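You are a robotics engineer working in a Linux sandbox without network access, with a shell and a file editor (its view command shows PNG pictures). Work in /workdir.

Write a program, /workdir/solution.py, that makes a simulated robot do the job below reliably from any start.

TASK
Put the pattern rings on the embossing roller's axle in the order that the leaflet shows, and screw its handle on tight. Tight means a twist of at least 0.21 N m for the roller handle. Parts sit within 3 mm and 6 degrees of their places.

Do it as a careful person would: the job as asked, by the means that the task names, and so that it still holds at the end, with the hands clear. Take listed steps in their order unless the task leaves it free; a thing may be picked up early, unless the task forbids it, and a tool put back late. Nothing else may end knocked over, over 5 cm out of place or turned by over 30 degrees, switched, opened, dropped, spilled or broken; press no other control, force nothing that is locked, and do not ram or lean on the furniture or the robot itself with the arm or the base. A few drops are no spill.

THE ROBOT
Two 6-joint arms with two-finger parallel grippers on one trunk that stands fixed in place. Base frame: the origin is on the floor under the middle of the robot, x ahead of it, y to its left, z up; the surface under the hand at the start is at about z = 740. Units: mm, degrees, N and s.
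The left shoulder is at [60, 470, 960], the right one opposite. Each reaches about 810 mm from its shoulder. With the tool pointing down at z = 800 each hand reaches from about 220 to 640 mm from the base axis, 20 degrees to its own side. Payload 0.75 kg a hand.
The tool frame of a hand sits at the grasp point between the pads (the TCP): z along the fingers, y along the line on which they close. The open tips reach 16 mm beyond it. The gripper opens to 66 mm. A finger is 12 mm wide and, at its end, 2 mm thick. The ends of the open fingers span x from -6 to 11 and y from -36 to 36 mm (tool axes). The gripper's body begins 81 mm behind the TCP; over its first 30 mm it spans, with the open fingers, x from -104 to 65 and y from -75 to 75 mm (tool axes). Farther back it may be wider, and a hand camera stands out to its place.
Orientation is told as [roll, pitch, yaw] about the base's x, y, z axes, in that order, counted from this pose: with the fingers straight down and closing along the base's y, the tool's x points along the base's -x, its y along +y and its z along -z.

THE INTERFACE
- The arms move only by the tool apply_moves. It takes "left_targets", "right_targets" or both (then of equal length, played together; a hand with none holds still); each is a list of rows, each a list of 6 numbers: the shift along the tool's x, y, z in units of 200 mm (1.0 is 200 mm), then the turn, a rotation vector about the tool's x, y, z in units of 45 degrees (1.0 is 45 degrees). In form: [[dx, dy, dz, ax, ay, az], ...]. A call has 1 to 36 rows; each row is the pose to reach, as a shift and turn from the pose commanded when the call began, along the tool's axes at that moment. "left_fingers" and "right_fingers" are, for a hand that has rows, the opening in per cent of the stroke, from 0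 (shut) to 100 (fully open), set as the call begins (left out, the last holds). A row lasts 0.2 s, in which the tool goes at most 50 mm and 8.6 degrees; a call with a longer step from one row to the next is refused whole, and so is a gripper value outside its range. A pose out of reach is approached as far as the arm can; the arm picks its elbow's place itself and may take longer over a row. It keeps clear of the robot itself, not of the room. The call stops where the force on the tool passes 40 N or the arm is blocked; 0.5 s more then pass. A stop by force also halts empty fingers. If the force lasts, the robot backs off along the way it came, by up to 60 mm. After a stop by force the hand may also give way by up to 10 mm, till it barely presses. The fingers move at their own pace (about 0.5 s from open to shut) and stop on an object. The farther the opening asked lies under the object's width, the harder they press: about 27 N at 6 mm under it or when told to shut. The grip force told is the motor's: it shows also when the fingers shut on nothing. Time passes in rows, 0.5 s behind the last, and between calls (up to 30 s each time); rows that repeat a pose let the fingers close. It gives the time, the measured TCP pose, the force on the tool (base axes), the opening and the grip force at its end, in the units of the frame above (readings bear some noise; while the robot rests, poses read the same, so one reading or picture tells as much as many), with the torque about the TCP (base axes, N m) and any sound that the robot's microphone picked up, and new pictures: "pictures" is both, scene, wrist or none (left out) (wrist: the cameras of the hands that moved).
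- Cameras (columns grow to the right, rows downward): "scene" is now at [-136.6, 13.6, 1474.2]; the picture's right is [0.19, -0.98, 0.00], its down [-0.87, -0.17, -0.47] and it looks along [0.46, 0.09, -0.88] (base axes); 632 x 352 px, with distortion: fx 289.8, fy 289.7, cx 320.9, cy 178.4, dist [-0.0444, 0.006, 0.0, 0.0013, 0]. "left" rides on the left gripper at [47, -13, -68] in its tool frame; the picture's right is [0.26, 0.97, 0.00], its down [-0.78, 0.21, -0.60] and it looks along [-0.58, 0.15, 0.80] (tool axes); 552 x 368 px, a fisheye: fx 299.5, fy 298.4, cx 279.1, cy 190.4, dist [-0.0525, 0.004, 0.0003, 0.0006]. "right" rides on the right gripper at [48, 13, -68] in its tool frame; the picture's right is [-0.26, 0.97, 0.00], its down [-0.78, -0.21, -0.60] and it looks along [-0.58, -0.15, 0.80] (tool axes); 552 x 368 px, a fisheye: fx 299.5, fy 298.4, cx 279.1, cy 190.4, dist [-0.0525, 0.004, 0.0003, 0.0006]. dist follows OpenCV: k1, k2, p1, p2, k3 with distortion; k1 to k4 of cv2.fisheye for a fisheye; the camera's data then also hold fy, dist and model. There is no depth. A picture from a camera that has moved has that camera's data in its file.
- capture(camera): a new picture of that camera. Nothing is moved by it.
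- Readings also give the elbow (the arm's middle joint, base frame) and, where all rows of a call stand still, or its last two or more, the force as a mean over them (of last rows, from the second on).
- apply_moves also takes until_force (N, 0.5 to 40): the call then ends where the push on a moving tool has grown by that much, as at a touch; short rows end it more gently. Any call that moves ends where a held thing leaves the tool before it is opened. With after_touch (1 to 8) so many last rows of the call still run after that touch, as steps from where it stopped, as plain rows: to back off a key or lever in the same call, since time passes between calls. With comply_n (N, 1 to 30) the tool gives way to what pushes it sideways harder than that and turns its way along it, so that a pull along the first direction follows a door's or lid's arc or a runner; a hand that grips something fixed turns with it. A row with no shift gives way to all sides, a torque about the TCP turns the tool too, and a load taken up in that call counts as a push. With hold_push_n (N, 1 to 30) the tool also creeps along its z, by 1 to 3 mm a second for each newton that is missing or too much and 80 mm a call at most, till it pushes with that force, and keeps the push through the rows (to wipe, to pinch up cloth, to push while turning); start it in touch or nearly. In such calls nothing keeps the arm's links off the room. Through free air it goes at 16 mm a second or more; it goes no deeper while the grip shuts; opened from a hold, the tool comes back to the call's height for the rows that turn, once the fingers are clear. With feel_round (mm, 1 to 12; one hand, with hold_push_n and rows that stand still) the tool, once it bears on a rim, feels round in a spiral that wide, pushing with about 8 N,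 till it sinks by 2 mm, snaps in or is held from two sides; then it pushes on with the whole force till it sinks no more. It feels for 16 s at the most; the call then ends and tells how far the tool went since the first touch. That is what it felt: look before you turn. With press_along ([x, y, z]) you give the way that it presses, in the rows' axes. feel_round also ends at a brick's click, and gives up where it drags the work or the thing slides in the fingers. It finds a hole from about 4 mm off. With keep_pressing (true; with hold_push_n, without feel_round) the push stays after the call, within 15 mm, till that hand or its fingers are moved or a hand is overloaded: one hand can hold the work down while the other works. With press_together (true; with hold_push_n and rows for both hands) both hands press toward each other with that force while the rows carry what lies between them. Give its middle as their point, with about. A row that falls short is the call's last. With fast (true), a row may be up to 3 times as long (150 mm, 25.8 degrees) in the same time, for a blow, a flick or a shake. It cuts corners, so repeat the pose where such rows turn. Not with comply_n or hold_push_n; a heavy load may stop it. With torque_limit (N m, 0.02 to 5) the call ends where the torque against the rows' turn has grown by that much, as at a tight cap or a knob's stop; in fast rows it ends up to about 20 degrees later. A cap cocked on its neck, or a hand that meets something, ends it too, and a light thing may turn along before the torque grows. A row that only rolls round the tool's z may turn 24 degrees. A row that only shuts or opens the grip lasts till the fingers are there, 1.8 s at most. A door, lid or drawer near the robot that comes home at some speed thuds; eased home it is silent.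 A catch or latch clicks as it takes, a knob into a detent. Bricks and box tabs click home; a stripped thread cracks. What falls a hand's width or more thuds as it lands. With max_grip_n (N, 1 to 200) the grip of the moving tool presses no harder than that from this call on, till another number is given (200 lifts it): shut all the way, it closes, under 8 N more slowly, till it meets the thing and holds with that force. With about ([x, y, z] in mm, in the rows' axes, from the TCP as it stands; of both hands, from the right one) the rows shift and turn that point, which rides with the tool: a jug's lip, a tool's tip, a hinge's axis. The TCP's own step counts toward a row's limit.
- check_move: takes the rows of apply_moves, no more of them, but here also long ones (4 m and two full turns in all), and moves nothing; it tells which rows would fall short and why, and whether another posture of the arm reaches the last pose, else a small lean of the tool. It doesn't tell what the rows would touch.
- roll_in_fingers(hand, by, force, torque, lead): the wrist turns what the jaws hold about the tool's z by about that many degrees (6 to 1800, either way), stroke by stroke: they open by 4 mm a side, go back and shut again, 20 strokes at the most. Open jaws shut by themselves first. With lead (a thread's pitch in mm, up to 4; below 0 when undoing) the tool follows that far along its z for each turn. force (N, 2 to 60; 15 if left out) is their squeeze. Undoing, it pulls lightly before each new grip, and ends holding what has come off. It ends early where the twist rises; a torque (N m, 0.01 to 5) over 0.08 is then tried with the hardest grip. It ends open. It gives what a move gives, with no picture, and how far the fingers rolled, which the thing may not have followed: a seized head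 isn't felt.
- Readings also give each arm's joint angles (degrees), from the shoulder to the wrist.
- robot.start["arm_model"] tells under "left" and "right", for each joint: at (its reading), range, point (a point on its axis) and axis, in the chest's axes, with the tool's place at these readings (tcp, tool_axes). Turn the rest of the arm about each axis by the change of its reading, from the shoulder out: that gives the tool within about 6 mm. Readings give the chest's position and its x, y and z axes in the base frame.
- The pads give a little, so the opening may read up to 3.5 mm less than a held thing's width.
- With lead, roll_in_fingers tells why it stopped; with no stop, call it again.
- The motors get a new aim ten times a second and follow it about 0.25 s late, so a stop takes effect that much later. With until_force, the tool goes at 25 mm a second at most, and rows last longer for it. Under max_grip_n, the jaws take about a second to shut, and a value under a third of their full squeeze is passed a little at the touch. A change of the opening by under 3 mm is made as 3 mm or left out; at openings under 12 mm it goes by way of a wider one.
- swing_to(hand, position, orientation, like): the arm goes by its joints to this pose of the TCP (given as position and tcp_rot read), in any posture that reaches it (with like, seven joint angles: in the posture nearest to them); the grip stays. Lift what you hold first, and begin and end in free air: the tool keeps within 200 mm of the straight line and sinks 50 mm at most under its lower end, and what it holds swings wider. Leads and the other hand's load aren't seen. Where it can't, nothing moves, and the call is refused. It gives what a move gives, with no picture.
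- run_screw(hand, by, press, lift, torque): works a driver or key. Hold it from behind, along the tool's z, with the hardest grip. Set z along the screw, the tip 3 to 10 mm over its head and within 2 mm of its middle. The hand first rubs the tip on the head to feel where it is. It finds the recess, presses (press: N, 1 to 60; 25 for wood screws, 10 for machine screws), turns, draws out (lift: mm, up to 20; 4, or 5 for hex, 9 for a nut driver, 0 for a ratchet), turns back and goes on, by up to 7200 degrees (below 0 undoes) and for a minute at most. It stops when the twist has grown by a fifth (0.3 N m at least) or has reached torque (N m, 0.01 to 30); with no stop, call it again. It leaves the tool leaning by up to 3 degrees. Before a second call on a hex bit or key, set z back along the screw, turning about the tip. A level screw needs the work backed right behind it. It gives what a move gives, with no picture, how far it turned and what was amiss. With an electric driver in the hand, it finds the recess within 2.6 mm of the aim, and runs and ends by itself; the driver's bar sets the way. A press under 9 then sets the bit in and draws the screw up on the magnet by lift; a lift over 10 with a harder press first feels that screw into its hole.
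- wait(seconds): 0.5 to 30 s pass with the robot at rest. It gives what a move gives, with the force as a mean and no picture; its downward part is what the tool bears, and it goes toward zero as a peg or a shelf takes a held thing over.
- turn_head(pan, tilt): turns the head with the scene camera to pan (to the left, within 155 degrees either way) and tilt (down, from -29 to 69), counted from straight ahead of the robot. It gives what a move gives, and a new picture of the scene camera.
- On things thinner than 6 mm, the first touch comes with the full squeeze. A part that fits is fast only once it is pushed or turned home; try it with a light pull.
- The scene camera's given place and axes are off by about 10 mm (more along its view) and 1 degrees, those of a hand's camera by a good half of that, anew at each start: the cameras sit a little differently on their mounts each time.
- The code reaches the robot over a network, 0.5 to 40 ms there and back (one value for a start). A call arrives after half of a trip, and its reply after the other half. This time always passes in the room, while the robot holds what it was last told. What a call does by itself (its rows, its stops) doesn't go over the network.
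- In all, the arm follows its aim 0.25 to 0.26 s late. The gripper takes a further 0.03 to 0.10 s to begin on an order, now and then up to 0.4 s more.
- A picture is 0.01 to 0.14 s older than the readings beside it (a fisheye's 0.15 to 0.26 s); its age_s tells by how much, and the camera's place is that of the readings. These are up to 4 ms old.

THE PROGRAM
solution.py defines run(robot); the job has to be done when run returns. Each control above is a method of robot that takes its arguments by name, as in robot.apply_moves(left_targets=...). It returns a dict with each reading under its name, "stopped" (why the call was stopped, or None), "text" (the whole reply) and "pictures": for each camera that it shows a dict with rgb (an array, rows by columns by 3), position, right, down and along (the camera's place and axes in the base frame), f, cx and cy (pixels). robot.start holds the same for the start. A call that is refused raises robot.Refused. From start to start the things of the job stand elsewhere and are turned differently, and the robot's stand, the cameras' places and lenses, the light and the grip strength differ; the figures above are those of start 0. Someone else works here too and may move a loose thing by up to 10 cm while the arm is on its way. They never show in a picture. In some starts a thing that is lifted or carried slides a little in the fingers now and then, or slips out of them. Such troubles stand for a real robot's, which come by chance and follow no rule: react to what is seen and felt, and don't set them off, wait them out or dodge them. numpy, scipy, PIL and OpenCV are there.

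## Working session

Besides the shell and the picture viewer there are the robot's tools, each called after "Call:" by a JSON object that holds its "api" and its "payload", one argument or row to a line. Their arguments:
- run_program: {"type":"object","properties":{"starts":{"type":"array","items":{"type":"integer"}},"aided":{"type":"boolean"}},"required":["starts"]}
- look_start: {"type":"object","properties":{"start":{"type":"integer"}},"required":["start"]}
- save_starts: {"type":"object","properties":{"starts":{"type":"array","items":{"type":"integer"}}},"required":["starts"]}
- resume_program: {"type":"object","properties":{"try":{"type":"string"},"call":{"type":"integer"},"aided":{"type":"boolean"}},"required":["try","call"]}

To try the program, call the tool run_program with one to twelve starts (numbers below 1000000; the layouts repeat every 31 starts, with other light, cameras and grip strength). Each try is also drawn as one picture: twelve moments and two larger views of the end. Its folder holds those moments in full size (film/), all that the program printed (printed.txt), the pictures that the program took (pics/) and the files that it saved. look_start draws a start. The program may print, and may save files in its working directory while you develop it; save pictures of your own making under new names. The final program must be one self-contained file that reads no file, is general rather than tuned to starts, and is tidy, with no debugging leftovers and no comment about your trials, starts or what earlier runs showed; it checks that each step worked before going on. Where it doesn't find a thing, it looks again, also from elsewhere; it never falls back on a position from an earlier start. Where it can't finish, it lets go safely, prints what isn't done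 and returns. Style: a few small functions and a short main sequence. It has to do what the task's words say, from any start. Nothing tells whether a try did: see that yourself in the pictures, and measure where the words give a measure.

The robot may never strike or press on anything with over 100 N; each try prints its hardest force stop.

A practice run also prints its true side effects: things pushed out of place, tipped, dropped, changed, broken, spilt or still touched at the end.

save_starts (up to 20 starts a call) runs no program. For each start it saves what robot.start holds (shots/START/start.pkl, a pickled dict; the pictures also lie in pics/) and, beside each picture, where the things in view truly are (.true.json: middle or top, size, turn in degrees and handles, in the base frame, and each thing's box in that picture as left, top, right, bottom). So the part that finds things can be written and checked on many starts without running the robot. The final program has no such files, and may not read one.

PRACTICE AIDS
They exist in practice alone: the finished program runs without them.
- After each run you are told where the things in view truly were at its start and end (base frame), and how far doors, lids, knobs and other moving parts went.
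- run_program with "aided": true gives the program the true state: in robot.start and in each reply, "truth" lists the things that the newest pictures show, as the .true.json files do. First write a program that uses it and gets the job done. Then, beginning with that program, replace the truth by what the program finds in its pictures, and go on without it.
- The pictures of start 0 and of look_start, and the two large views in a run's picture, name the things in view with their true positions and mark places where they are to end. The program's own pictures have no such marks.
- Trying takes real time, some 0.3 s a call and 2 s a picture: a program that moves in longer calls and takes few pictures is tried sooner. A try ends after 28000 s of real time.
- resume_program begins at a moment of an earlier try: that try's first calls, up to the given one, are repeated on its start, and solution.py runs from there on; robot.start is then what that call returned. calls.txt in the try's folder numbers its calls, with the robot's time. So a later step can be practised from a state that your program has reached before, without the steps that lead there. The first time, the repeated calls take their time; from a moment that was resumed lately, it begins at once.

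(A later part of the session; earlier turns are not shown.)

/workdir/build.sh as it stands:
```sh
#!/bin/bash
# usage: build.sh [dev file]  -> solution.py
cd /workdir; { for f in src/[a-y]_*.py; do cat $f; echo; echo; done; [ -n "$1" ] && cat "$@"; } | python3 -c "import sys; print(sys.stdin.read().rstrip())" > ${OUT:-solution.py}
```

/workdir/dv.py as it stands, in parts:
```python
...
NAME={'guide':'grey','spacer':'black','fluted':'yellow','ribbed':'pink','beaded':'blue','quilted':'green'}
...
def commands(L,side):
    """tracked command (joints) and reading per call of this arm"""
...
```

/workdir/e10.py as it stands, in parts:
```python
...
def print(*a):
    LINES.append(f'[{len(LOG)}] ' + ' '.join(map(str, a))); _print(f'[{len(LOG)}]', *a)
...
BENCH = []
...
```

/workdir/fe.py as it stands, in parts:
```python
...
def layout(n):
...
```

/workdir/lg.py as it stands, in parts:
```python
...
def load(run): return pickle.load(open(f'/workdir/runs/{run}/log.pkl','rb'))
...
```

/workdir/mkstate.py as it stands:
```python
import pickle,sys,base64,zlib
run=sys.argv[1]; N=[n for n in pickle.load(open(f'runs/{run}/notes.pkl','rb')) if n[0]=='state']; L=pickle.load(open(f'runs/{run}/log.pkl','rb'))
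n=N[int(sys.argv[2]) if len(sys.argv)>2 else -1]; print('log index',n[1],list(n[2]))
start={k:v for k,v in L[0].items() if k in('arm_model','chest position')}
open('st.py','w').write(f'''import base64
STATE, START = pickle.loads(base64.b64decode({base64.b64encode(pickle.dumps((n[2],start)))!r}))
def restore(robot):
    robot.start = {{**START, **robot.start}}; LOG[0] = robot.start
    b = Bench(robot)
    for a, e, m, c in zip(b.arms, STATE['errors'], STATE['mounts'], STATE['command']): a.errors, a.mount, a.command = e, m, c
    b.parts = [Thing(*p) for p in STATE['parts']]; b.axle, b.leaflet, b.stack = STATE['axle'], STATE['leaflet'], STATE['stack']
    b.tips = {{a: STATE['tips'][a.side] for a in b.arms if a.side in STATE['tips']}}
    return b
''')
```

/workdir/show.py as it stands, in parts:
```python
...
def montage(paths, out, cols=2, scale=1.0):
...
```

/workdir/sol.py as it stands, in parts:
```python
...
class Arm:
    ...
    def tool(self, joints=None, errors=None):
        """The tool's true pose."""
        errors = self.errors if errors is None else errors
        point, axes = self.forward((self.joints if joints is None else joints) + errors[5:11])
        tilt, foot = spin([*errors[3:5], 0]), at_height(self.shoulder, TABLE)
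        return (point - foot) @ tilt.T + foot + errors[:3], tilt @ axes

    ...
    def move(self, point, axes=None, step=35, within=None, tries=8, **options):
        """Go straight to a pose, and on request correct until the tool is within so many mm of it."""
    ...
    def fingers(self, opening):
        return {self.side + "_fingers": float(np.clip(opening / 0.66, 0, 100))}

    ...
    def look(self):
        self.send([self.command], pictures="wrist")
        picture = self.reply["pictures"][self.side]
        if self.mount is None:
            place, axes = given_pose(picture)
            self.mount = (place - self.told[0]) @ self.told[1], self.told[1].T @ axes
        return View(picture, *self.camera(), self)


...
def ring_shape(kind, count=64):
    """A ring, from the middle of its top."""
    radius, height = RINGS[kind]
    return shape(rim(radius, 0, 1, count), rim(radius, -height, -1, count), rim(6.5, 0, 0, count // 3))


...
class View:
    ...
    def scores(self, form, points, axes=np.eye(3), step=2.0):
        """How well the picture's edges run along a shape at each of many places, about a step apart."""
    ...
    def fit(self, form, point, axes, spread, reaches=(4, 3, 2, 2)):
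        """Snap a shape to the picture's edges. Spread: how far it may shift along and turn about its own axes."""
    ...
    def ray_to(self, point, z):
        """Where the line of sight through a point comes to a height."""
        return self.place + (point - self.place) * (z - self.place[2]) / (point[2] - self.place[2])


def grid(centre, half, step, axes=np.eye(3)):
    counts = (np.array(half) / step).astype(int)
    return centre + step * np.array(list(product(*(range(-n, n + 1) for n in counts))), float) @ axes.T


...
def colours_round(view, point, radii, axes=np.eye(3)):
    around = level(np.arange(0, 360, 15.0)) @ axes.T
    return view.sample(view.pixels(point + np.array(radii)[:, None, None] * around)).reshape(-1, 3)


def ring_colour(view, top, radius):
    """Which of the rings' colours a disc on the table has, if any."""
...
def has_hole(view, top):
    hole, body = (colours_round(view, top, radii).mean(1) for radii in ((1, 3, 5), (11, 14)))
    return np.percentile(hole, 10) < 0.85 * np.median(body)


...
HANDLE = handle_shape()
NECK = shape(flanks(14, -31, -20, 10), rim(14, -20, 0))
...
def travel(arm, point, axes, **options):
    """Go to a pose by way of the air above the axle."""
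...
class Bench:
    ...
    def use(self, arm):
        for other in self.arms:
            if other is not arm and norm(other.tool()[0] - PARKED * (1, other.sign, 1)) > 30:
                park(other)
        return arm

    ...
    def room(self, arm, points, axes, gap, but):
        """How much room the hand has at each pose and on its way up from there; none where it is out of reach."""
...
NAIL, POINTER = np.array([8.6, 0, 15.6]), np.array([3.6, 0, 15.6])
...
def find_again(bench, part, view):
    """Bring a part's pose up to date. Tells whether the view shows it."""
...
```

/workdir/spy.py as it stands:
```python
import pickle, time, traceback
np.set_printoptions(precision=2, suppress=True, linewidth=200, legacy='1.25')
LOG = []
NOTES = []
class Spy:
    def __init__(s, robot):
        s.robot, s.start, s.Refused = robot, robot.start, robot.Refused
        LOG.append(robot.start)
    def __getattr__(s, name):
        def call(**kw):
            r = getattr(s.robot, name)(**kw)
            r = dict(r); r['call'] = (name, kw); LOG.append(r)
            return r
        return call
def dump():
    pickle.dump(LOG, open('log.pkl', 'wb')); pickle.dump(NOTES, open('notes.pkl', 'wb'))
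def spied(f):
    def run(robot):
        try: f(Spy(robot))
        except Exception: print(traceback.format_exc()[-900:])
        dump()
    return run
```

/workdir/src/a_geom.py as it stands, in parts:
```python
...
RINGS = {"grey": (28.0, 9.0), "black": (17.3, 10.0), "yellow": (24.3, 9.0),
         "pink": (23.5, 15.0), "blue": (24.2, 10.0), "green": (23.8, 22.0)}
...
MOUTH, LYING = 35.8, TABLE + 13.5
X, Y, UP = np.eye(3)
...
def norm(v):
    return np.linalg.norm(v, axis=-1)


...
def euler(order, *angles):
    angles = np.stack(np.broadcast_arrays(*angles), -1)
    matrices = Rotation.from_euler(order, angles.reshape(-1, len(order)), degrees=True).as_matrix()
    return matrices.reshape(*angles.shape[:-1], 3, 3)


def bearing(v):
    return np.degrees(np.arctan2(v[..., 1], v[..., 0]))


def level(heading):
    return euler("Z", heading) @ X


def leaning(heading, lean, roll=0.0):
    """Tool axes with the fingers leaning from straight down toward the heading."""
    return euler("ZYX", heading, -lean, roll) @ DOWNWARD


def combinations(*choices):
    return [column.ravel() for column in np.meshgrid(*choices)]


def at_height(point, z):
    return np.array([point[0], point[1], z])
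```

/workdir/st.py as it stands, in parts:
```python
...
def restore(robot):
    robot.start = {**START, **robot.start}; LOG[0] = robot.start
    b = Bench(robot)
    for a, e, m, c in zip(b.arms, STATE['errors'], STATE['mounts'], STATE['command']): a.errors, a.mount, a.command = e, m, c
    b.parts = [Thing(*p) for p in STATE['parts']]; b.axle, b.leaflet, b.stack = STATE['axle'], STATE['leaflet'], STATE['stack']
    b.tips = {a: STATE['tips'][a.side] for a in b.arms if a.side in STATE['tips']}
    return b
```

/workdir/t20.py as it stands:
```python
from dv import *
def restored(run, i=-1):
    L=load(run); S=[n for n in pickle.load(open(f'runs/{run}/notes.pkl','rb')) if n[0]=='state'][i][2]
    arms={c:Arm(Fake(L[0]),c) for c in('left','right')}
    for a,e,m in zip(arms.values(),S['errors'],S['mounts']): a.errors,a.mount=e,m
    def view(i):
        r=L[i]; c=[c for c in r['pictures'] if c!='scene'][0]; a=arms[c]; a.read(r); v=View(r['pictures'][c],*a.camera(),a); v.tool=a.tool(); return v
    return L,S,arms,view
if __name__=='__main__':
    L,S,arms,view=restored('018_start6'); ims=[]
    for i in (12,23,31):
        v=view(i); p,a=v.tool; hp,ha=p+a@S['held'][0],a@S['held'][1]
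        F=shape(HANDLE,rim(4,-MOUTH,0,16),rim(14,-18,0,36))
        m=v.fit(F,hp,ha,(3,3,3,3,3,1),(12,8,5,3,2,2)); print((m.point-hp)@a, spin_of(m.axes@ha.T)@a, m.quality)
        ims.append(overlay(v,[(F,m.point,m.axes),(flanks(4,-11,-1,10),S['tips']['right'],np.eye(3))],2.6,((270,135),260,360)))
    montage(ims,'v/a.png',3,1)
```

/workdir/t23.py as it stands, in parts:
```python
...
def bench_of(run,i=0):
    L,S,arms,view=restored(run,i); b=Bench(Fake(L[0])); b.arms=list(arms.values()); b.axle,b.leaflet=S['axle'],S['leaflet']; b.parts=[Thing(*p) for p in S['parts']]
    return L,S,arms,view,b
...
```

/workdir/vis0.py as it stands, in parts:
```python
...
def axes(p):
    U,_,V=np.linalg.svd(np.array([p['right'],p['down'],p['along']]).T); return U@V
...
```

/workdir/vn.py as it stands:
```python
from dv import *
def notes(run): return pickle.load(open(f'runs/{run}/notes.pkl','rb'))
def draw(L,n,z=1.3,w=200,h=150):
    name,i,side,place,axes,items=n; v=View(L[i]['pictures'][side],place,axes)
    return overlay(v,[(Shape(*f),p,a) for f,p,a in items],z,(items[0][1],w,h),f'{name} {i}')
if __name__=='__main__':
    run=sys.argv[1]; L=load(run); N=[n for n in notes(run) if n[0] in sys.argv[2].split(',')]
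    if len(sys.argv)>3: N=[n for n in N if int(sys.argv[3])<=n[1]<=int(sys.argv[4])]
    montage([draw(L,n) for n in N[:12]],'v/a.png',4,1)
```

```bash
cd /workdir; cat > t34.py <<'E'
from t23 import *
from vn import notes
import re
L=load('028_start33')
for i,c,q,r in commands(L,'right'):
    if 33<=i<=49: print(i,np.round(r['right_position'],1),'q',q.round(1),'c',c.round(1)[[1,2,4]],np.round(r['right_wrist_force']),[t['centre'] for t in r.get('truth',[]) if 'fluted' in t['name'] and t['centre'][0]>500], re.findall(r'[^.;\n]*out of reach[^\n]*',r['text'])[:1])
print([l for l in notes('028_start33')[0][1] if 'draw' in l][:3])
for run,a in (('028_start58',440),('028_start61',469)):
    print([l for l in notes(run)[0][1] if 'seated' in l or 'dab' in l and 'handle' in l]); L=load(run)
    for i,c,q,r in commands(L,'right'):
        if a<=i<a+6: print(i,np.round(r['right_position'],1),'q',q.round(1),'c',c.round(1),re.findall(r'[^.;\n]*out of reach[^\n]*',r['text'])[:1])
E
python t34.py | cut -c1-260
```

```text
33 [594.9  16.7 997.6] q [ 39.8  53.9  28.3  12.   50.1 -15.1] c [53.  28.3 49.3] [-7. -7. -1.] [[612.0, 33.0, 744.0]] []
34 [594.3  19.  796. ] q [ 39.8  64.3  47.3  27.1  21.8 -33.1] c [63.8 46.7 21.3] [-8. -6.  3.] [[612.0, 33.0, 744.0]] []
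35 [594.3  19.1 796. ] q [ 39.8  64.3  47.3  27.   21.9 -33.1] c [63.8 46.7 21.3] [-8. -6.  3.] [[612.0, 33.0, 744.0]] []
36 [593.3  18.1 769.4] q [ 39.8  67.2  46.8  30.   19.7 -36.1] c [66.8 46.  19.3] [-9. -6.  5.] [[612.0, 33.0, 744.0]] []
37 [596.   20.1 763.7] q [ 39.8  68.5  45.7  31.8  18.4 -37.7] c [68.6 45.  18.7] [-7. -4.  8.] [[612.0, 33.0, 744.0]] []
38 [595.4 -21.5 755.7] q [ 36.2  63.4  58.   53.2  16.7 -62.4] c [61.2 58.  17. ] [ 7.  7. -5.] [[612.0, 33.0, 744.0]] []
39 [601.5 -32.7 790. ] q [ 35.   58.7  60.   46.1  19.1 -55.2] c [56.3 59.8 19.2] [ 9.  5. -7.] [[612.0, 33.0, 744.0]] []
40 [601.5 -32.8 790.2] q [ 35.   58.6  60.1  46.1  19.2 -55.2] c [56.3 59.8 19.2] [ 9.  6. -6.] [[612.0, 33.0, 744.0]] []
41 [602.6 -35.7 999.3] q [ 35.   43.3  47.9  19.3  42.7 -25. ] c [41.4 46.7 42.8] [-0. -1. -4.] [[612.0, 33.0, 744.0]] []
42 [596.6  19.5 998.1] q [ 39.6  49.3  39.9  16.6  38.1 -19.9] c [49.5 37.7 38.6] [-5. -4.  0.] [[612.0, 33.0, 744.0]] []
43 [597.5  18.4 793. ] q [ 39.3  64.   51.3  45.1  15.5 -51. ] c [63.9 49.7 15.3] [-6. -4.  5.] [[612.0, 33.0, 744.0]] []
44 [597.6  18.4 793.1] q [ 39.3  64.   51.3  44.9  15.4 -50.7] c [63.9 49.7 15.3] [-7. -4.  4.] [[612.0, 33.0, 744.0]] []
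45 [600.1  27.  767.5] q [ 39.8  69.5  45.3  43.2  15.5 -48.6] c [69.4 43.5 15.9] [-9. -5.  5.] [[612.0, 33.0, 744.0]] []
46 [603.4  26.4 766.9] q [ 39.5  70.2  43.8  42.1  16.3 -47.7] c [69.5 43.1 16.1] [-10.  -6.   5.] [[612.0, 33.0, 744.0]] []
47 [601.3  27.6 767.1] q [ 39.7  69.9  44.7  43.7  15.5 -49.1] c [67.2 44.5 15.4] [10.  6. -8.] [[612.0, 33.0, 744.0]] []
48 [602.4  28.  767.4] q [ 39.7  70.   44.6  45.7  15.  -51.2] c [70.9 42.5 15.2] [-2. -2.  4.] [[612.0, 33.0, 744.0]] ['right hand out of reach, approached as far as the arm can: row 2 (row 2: joint 2 at its end (1 is at the shoulder); short by 7.0 mm and 0.0
["[33-41] draw_out ('yellow', array([607.8 ,  22.12, 749.  ]))", "[85-94] draw_out ('yellow', array([608.31,  22.5 , 749.  ]))", "[135-143] draw_out ('yellow', array([620.62, -20.68, 749.  ]))"]
["[356-362] dab ('handle', array([0., 0., 0.]), -7.2)", '[440-440] seated (False, array([-0.57, -0.06,  3.4 ]), 0.57)', '[495-495] seated (True, array([-0.53, -0.48, -0.34]), 0.74)']
442 [434.7 -35.6 971.4] q [ 65.3  33.5 100.8  61.1 -65.3 -40.2] c [ 65.3  33.6 100.8  61.  -65.4 -40.2] []
443 [ 435.6  -38.1 1053.6] q [ 65.   23.7  99.   66.  -60.  -50.2] c [ 65.2  23.4  98.2  65.9 -60.7 -50.5] []
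444 [ 378.6 -105.2 1048.4] q [ 48.2   2.6 132.7  -2.2 -46.7   1.2] c [ 48.7   2.3 132.9  -0.8 -47.1  -0.5] []
445 [ 405.5  -80.4 1007.7] q [ 48.3   5.1 114.9 -21.2  -1.2  21.6] c [  48.7   12.6   77.5  180.   -89.5 -180. ] ["right hand out of reach, approached as far as the arm can: row 6 (row 6: the arm can't take that pose from this posture; short by 6.0 mm and 7.0 
["[385-389] dab ('handle', array([0., 0., 0.]), -6.8)", '[469-469] seated (False, array([-0.22, -0.53,  3.4 ]), 0.53)', '[524-524] seated (True, array([-1.49,  2.1 , -1.27]), 0.79)']
471 [491.9  12.8 964.5] q [ 56.2  38.3  91.5  38.7 -46.3 -29.8] c [ 56.2  38.3  91.6  38.9 -46.3 -29.8] []
472 [ 490.    12.  1048.9] q [ 56.2  29.1  89.8  45.5 -38.6 -38.6] c [ 56.2  28.6  88.7  45.9 -39.  -39.5] []
473 [ 432.9  -59.4 1047.5] q [ 47.5  12.9 117.2  -0.9 -40.6   0.5] c [ 47.8  12.7 116.9   0.  -40.6  -0.5] []
474 [ 457.5  -31.3 1014.8] q [ 47.7  16.3  99.9 -15.8  -1.5  16. ] c [ 48.1  29.7  51.2 180.  -99.9 180. ] ["right hand out of reach, approached as far as the arm can: row 5 (row 5: the arm can't take that pose from this posture; short by 6.0 mm and 5.0 degree
```

```bash
cd /workdir && cat > t25.py <<'E'
from t23 import *
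ims=[]
for a in sys.argv[1:]:
    run,i=a.split(':'); i=int(i); L=load(run)
    while not L[i].get('pictures'): i-=1
    r=L[i]; c=list(r['pictures'])[0]; im=r['pictures'][c]['rgb'][...,::-1].copy(); cv2.putText(im,f'{run} {i} {c}',(3,15),0,.5,(0,0,255),1); ims.append(im)
montage(ims,'v/a.png',3,1)
E
python t25.py 028_start54:293 028_start61:53 028_start58:439 028_start61:468 028_start33:36 028_start33:42
```

```text
(no output)
```

View /workdir/v/a.png

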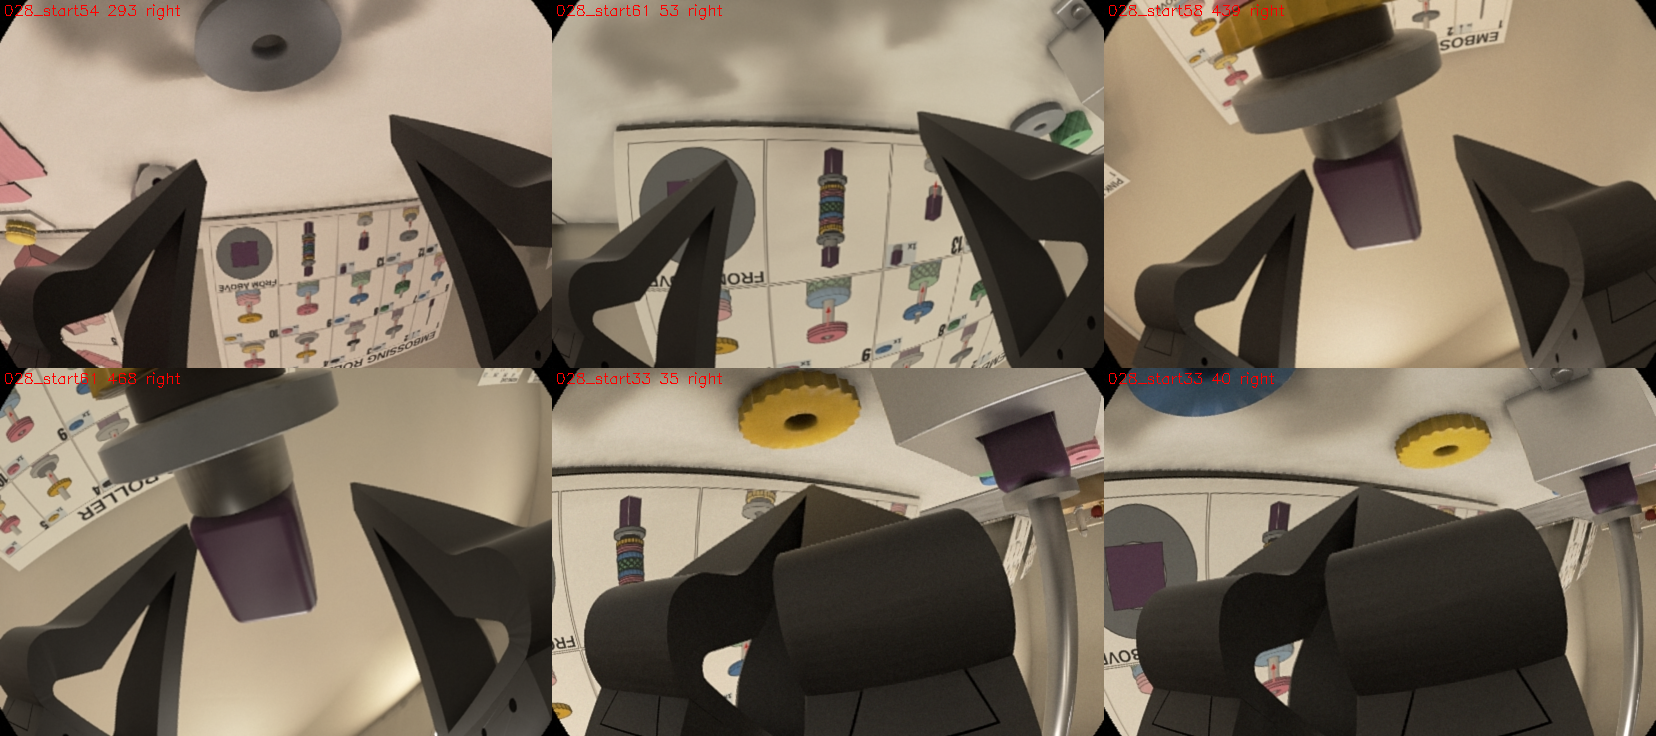

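```bash
cd /workdir && cat > e20.py <<'E'
def near(arm, p):
    t = min([t for t in arm.reply['truth'] if 'ring' in t['name'] or 'handle' in t['name']], key=lambda t: norm(t['centre'] - p)); return np.array(t['centre'])
@spied
def run(robot):
    b = restore(robot); BENCH.append(b)
    part = min(b.parts, key=lambda p: norm(p.point[:2] - (414, 147))); arm = b.use(b.arms[0]); sign = 1
    for roll, gap, press, lean in ((0, 0, 10, 40), (0, 0, 10, 40), (0, 0, 22, 40), (0, 5, 10, 40), (30, 0, 10, 30), (90, 0, 10, 30), (0, 0, 10, 10), (0, 0, 4, 40)):
        h = bearing(part.point - arm.shoulder); axes = leaning(h, lean) @ euler('Z', roll); way = sign * 30 * level(h + 90); sign = -sign
        def pt(): return part.point - 14 * level(h) - axes @ POINTER + abs(axes[2]) @ (5, 2 + gap / 2, 0) * UP
        travel(arm, pt() + 30 * UP, axes, **arm.fingers(gap)); ok = find_again(b, part, arm.look()); before = near(arm, part.point); point = pt()
        arm.move(point + 5 * UP, axes, within=1.5); arm.move(point - press * UP, axes, step=8); z = arm.tool()[0] - point
        arm.move(point - press * UP + way, axes, step=5); z2 = arm.tool()[0] - point - way
        arm.move(point + 30 * UP + way, axes); find_again(b, part, arm.look())
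        print(roll, gap, press, lean, ok, 'moved', near(arm, part.point) - before, way.round(), z.round(1), z2.round(1))
E
python mkstate.py 028_start33 0; ./build.sh spy.py e10.py st.py e20.py; cat > fe5.py <<'E'
from fe import *
b=layout(2); p=min(b.parts,key=lambda p:norm(p.point[:2]-(612,33)))
for arm in b.arms:
    turns,leans,rolls,rad=combinations(np.arange(-90,91,5),np.arange(20,66,2.5),np.arange(-180,180,15),(0,4))
    h=bearing(p.point-arm.shoulder); axes=leaning(h+turns,leans)@euler('Z',rolls)
    pts=p.point-rad[:,None]*level(h)-axes@POINTER+np.outer(abs(axes[:,2])@(5,2,0),UP)
    r=np.concatenate([b.room(arm,pts[i:i+5000],axes[i:i+5000],0,p) for i in range(0,len(pts),5000)]); r[r==0]=-99
    o=np.argsort(-r)[:5]; print(arm.side,(r>3).sum(),[(round(r[i]),turns[i],leans[i],rolls[i],rad[i]) for i in o])
E
python fe5.py
```

```text
log index 32 ['errors', 'mounts', 'command', 'parts', 'axle', 'leaflet', 'tips', 'stack']
left 2 [(4, -35, 55.0, -30, 4), (3, -35, 57.5, -30, 4), (3, -35, 52.5, -45, 4), (1, -35, 50.0, 0, 4), (1, -35, 55.0, -15, 4)]
right 0 [(-99, -90, 20.0, -180, 0), (-99, -90, 20.0, -180, 4), (-99, -90, 20.0, -165, 0), (-99, -90, 20.0, -165, 4), (-99, -90, 20.0, -150, 0)]
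```

Call:
{"api": "resume_program", "payload": {
  "try": "028_start33",
  "call": 32,
  "aided": true
}}

```text
start 33: the program ran to its end; ended at 86 s after 6 calls; force stops 0; side effects: none; picture: runs/029_start33/film.png
truly, at the start (base frame, mm): guide ring middle [335.0, 230.0, 744.0], turned 3.0 degrees; spacer ring middle [454.0, 26.0, 745.0], turned -38.0 degrees; fluted ring middle [612.0, 33.0, 744.0], turned 95.0 degrees; ribbed ring middle [328.0, 71.0, 747.0], turned -81.0 degrees; beaded ring middle [587.0, 265.0, 745.0], turned -21.0 degrees; quilted ring middle [569.0, 164.0, 751.0], turned -80.0 degrees; beaded ring middle [594.0, -84.0, 745.0], turned 64.0 degrees; ribbed ring middle [496.0, 250.0, 747.0], turned 166.0 degrees; fluted ring middle [414.0, 147.0, 744.0], turned -162.0 degrees; spacer ring middle [463.0, -92.0, 745.0], turned -27.0 degrees; guide ring middle [701.0, -226.0, 744.0], turned 16.0 degrees; roller handle middle [377.0, -175.0, 754.0], turned -10.0 degrees; roller axle middle [540.0, 60.0, 845.0], turned -90.0 degrees; sugar rose middle [392.0, 510.0, 781.0], turned -90.0 degrees; short pillar middle [496.0, 510.0, 796.0], turned -90.0 degrees; heart topper middle [444.0, 535.0, 796.0], turned -90.0 degrees
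truly, at the end (base frame, mm): guide ring middle [335.0, 230.0, 744.0], turned 3.0 degrees; spacer ring middle [454.0, 26.0, 745.0], turned -38.0 degrees; fluted ring middle [612.0, 33.0, 744.0], turned 95.0 degrees; ribbed ring middle [328.0, 71.0, 747.0], turned -81.0 degrees; beaded ring middle [587.0, 265.0, 745.0], turned -21.0 degrees; quilted ring middle [569.0, 164.0, 751.0], turned -80.0 degrees; beaded ring middle [594.0, -84.0, 745.0], turned 64.0 degrees; ribbed ring middle [496.0, 250.0, 747.0], turned 166.0 degrees; fluted ring middle [414.0, 147.0, 744.0], turned -162.0 degrees; spacer ring middle [463.0, -92.0, 745.0], turned -27.0 degrees; guide ring middle [701.0, -226.0, 744.0], turned 16.0 degrees; roller handle middle [377.0, -175.0, 754.0], turned -10.0 degrees; roller axle middle [540.0, 60.0, 845.0], turned -90.0 degrees; pink macaron box right front ear middle [366.0, -391.0, 741.0], turned to -0.0 degrees (shut 90.0, open 0.0); pink macaron box right side middle [366.0, -493.0, 741.0], turned to -0.0 degrees (shut 90.0, open 0.0); pink macaron box front wall middle [462.0, -393.0, 741.0], turned to -0.0 degrees (shut 90.0, open 0.0)
truly, parts that move: pink macaron box right front ear turns from 90 (shut) to 0 (open) degrees: -0 at the start, -0 to -0 on the way, -0 at the end; pink macaron box right side turns from 90 (shut) to 0 (open) degrees: -0 at the start, -0 to -0 on the way, -0 at the end; pink macaron box front wall turns from 90 (shut) to 0 (open) degrees: -0 at the start, -0 to -0 on the way, -0 at the end; pink macaron box wall top turns from 90 (shut) to 0 (open) degrees: -0 at the start, -0 to -0 on the way, -0 at the end; pink macaron box inner wall turns from 90 (shut) to 0 (open) degrees: 0 at the start, 0 to 0 on the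 way, 0 at the end
[7] Traceback (most recent call last):
  File "solution.py", line 1264, in run
    try: f(Spy(robot))
         ~^^^^^^^^^^^^
  File "solution.py", line 1326, in run
    arm.move(point + 5 * UP, axes, within=1.5); arm.move(point - press * UP, axes, step=8); z = arm.tool()[0] - point
    ~~~~~~~~^^^^^^^^^^^^^^^^^^^^^^^^^^^^^^^^^^
  File "solution.py", line 230, in move
    raise Trouble(f"the {self.side} hand was stopped: {stopped}")
<run_path>.Trouble: the left hand was stopped: out of reach
```

```bash
cd /workdir && sed -i 's/((0, 0, 10, 40), .*):$/((0, 0, 10, 22), (0, 0, 10, 22), (0, 0, 20, 22), (0, 5, 10, 22), (30, 0, 10, 22), (90, 0, 10, 22), (0, 0, 10, 5), (0, 0, 4, 22)):/' e20.py && ./build.sh spy.py e10.py st.py e20.py
```

```text
(no output)
```

Call:
{"api": "resume_program", "payload": {
  "try": "028_start33",
  "call": 32,
  "aided": true
}}

```text
start 33: the program ran to its end; ended at 191 s after 75 calls; force stops 0; side effects: none; picture: runs/030_start33/film.png
truly, at the start (base frame, mm): guide ring middle [335.0, 230.0, 744.0], turned 3.0 degrees; spacer ring middle [454.0, 26.0, 745.0], turned -38.0 degrees; fluted ring middle [612.0, 33.0, 744.0], turned 95.0 degrees; ribbed ring middle [328.0, 71.0, 747.0], turned -81.0 degrees; beaded ring middle [587.0, 265.0, 745.0], turned -21.0 degrees; quilted ring middle [569.0, 164.0, 751.0], turned -80.0 degrees; beaded ring middle [594.0, -84.0, 745.0], turned 64.0 degrees; ribbed ring middle [496.0, 250.0, 747.0], turned 166.0 degrees; fluted ring middle [414.0, 147.0, 744.0], turned -162.0 degrees; spacer ring middle [463.0, -92.0, 745.0], turned -27.0 degrees; guide ring middle [701.0, -226.0, 744.0], turned 16.0 degrees; roller handle middle [377.0, -175.0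, 754.0], turned -10.0 degrees; roller axle middle [540.0, 60.0, 845.0], turned -90.0 degrees; sugar rose middle [392.0, 510.0, 781.0], turned -90.0 degrees; short pillar middle [496.0, 510.0, 796.0], turned -90.0 degrees; heart topper middle [444.0, 535.0, 796.0], turned -90.0 degrees
truly, at the end (base frame, mm): guide ring middle [335.0, 230.0, 744.0], turned 3.0 degrees; spacer ring middle [454.0, 26.0, 745.0], turned -38.0 degrees; fluted ring middle [612.0, 33.0, 744.0], turned 95.0 degrees; ribbed ring middle [328.0, 71.0, 747.0], turned -81.0 degrees; beaded ring middle [587.0, 265.0, 745.0], turned -21.0 degrees; quilted ring middle [569.0, 164.0, 751.0], turned -80.0 degrees; beaded ring middle [594.0, -84.0, 745.0], turned 64.0 degrees; ribbed ring middle [496.0, 250.0, 747.0], turned 166.0 degrees; fluted ring middle [435.0, 111.0, 744.0], turned -163.0 degrees; spacer ring middle [463.0, -92.0, 745.0], turned -27.0 degrees; guide ring middle [701.0, -226.0, 744.0], turned 16.0 degrees; roller handle middle [377.0, -175.0, 754.0], turned -10.0 degrees; roller axle middle [540.0, 60.0, 845.0], turned -90.0 degrees; pink macaron box right front ear middle [366.0, -391.0, 741.0], turned to -0.0 degrees (shut 90.0, open 0.0); pink macaron box right side middle [366.0, -493.0, 741.0], turned to -0.0 degrees (shut 90.0, open 0.0); pink macaron box front wall middle [462.0, -393.0, 741.0], turned to -0.0 degrees (shut 90.0, open 0.0)
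truly, parts that move: pink macaron box inner wall turns from 90 (shut) to 0 (open) degrees: 0 at the start, 0 to 0 on the way, 0 at the end; pink macaron box right front ear turns from 90 (shut) to 0 (open) degrees: -0 at the start, -0 to -0 on the way, -0 at the end; pink macaron box right side turns from 90 (shut) to 0 (open) degrees: -0 at the start, -0 to -0 on the way, -0 at the end; pink macaron box front wall turns from 90 (shut) to 0 (open) degrees: -0 at the start, -0 to -0 on the way, -0 at the end
[10] 0 0 10 22 True moved [14. 11.  0.] [20. 22.  0.] [ 5.4 -5.3  1.2] [ -7.  -18.9   1.2]
[19] 0 0 10 22 True moved [ -8. -19.   0.] [-19. -23.  -0.] [ 5.  -4.3  1.3] [17.7  4.8  1.5]
[28] 0 0 20 22 True moved [17.  9.  0.] [20. 22.  0.] [ 9.7 -9.7  1. ] [ -6.  -27.3   1.1]
[37] 0 5 10 22 True moved [ -9. -18.   0.] [-20. -23.  -0.] [ 6.5 -5.5  1. ] [18.4  7.4  1. ]
[47] 30 0 10 22 True moved [14. 14.  0.] [20. 23.  0.] [ 6.1 -4.7  0.8] [ -4.9 -19.7   0.7]
[57] 90 0 10 22 True moved [ -8. -20.   0.] [-20. -23.  -0.] [ 4.4 -3.3  0.4] [17.3  2.8  0.5]
[66] 0 0 10 5 True moved [13.  7.  0.] [20. 22.  0.] [ 3.8 -3.8  1.3] [ -8.6 -20.8   1.1]
[76] 0 0 4 22 True moved [-12. -20.   0.] [-20. -22.  -0.] [ 1.6 -0.8  1.3] [9.4 2.  1.5]
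```

```bash
cd /workdir && cat > t35.py <<'E'
from vn import *
import glob,re,fe
E={}
for run in sys.argv[1:]:
    L=load(run); N=notes(run); true_axle=fe.layout(int(run.split('start')[1])%31).axle
    for n,m in zip(N[1:],N[2:]):
        if n[0]=='ring' and m[0]=='axle' and n[1]==m[1]:
            name,i,side,place,axes,items=n; f,p,a=items[0]; tip=m[5][0][1]
            T=[(k,q,t) for t in L[i]['truth'] if t['name'].endswith(' ring') for k in [NAME[t['name'].split()[0]]] for q in [np.array(t['centre'])+RINGS[k][1]/2*UP] if q[2]>950]
            if not T: continue
            k,q,t=T[0]; h=euler('Z',bearing(p-place)); E.setdefault(k,[]).append((((p-tip)-(q-true_axle))@h,run[9:]+side[0]))
for k,v in E.items():
    e=np.array([x[0] for x in v]); print(k,len(e),e.mean(0),e.std(0),[f'{x[1]}:{x[0][0]:.1f}' for x in v])
print([l[:60] for run in sys.argv[1:] for l in notes(run)[0][1] if 'dab' in l and '[0., 0., 0.]' not in l])
print([re.findall(r'(-?[\d.]+)\)$',l)[0] for run in sys.argv[1:2] for l in notes(run)[0][1] if 'dab' in l])
E
python t35.py 028_start33 028_start54 028_start58 028_start61; cat > t36.py <<'E'
from t23 import *
L,S,arms,view,b=bench_of('028_start54',0); v=view(293); p,a=v.tool; kind='grey'; top=at_height(p+a@NAIL,749)
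places=grid(top,(14,14,0),1.); sc=v.scores(ring_shape(kind,32),places,step=1.); print(sc.max(),places[sc.argmax()]-top)
ring=v.fit(ring_shape(kind),places[sc.argmax()],np.eye(3),(20,20,20,1.5,1.5,.01)); size=norm(v.ray_to(ring.point,749)-v.place)/norm(ring.point-v.place)
body=np.median(colours_round(v,ring.point,28*np.array([.55,.7,.8])),0); white=np.percentile(colours_round(v,ring.point,28*np.array([1.5,1.9])),70,axis=0); r,g,bl=np.log((body+10)/(white+10))
print(ring.quality,size,ring_colour(v,ring.point,28),has_hole(v,ring.point),r-g,bl-g,(r+g+bl)/3)
for run,i in (('028_start58',439),('028_start61',468),('028_start58',494),('028_start61',523)):
    L,S,arms,view,b=bench_of(run,-1); v=view(i); p,a=v.tool; seat=at_height(S['tips']['right'],930); print(run,i,[(t['centre'],t['yaw']) for t in L[i]['truth'] if 'handle' in t['name']])
    for F in (NECK,HANDLE):
        zs=np.arange(-8,9,1.); ax=euler('Z',bearing(a[:,2])); out=[]
        for z in zs: out.append(v.scores(F,grid(seat+(MOUTH+z)*UP,(3,3,0),.75),ax,.6).max())
        print((np.array(out)*100).astype(int))
E
python t36.py
```

```text
grey 6 [ 0.5  -0.04 -0.04] [1.19 0.22 0.52] ['33l:-0.5', '54l:0.2', '58l:2.9', '58r:-0.0', '61l:0.9', '61r:-0.6']
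black 7 [ 1.7  -0.2  -0.53] [1.38 0.44 0.97] ['33l:-1.0', '54r:0.9', '54l:1.3', '58r:3.1', '58r:1.8', '61l:2.5', '61r:3.4']
yellow 7 [ 1.93  0.07 -0.38] [0.85 0.39 0.26] ['33l:1.7', '54r:2.1', '54r:0.7', '58r:1.9', '58l:3.7', '61l:1.7', '61r:1.7']
pink 8 [ 0.76 -0.03 -0.22] [0.49 0.29 0.36] ['33l:0.4', '33l:0.7', '54l:-0.1', '54r:0.9', '58r:1.7', '58r:0.7', '61r:0.8', '61l:1.0']
blue 8 [ 3.18 -0.07 -0.91] [0.58 0.39 0.5 ] ['33l:3.5', '33r:3.2', '54l:2.8', '54r:2.6', '58r:3.4', '58l:4.5', '61l:2.7', '61r:2.8']
green 4 [ 1.36 -0.09 -0.31] [0.62 0.51 0.48] ['33l:1.4', '54l:0.6', '58r:2.3', '61l:1.1']
["[212-225] dab ('blue', array([2.5, 0. , 0. ]), -8.8)"]
['-8.7', '-6.7', '-12.4', '-8.6', '-7.6', '-7.4', '-10.2', '-9.6']
0.7776330902536291 [-2. -2.  0.]
0.808877426349715 1.0012922986516242 black True -0.026002109 0.04731059 -0.68260974
028_start58 439 [([440.0, -40.0, 957.0], -167.0)]
[ 0 -5 -4 -3  1  6 18 49 53 56 55 59 64 64 61 49 39]
[31 33 30 40 39 41 42 48 48 48 46 41 40 43 43 39 31]
028_start61 468 [([490.0, 10.0, 957.0], -150.0)]
[-12  -9  -4   1   7  11  16  41  60  66  64  67  68  64  57  41  34]
[36 30 28 34 38 41 43 40 44 45 44 48 52 46 33 36 39]
028_start58 494 [([440.0, -40.0, 957.0], -178.0)]
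[-7 -7 -4 -1  1  8 46 57 59 62 56 54 49 44 37 26 26]
[25 28 37 33 35 36 38 41 40 37 33 30 30 30 24 17 19]
028_start61 523 [([490.0, 10.0, 957.0], -158.0)]
[-2  2  4  6 10 41 60 68 65 59 55 54 45 34 29 24 25]
[19 14 13 14 14 18 18 21 23 22 25 29 26 12 13 15 18]
```

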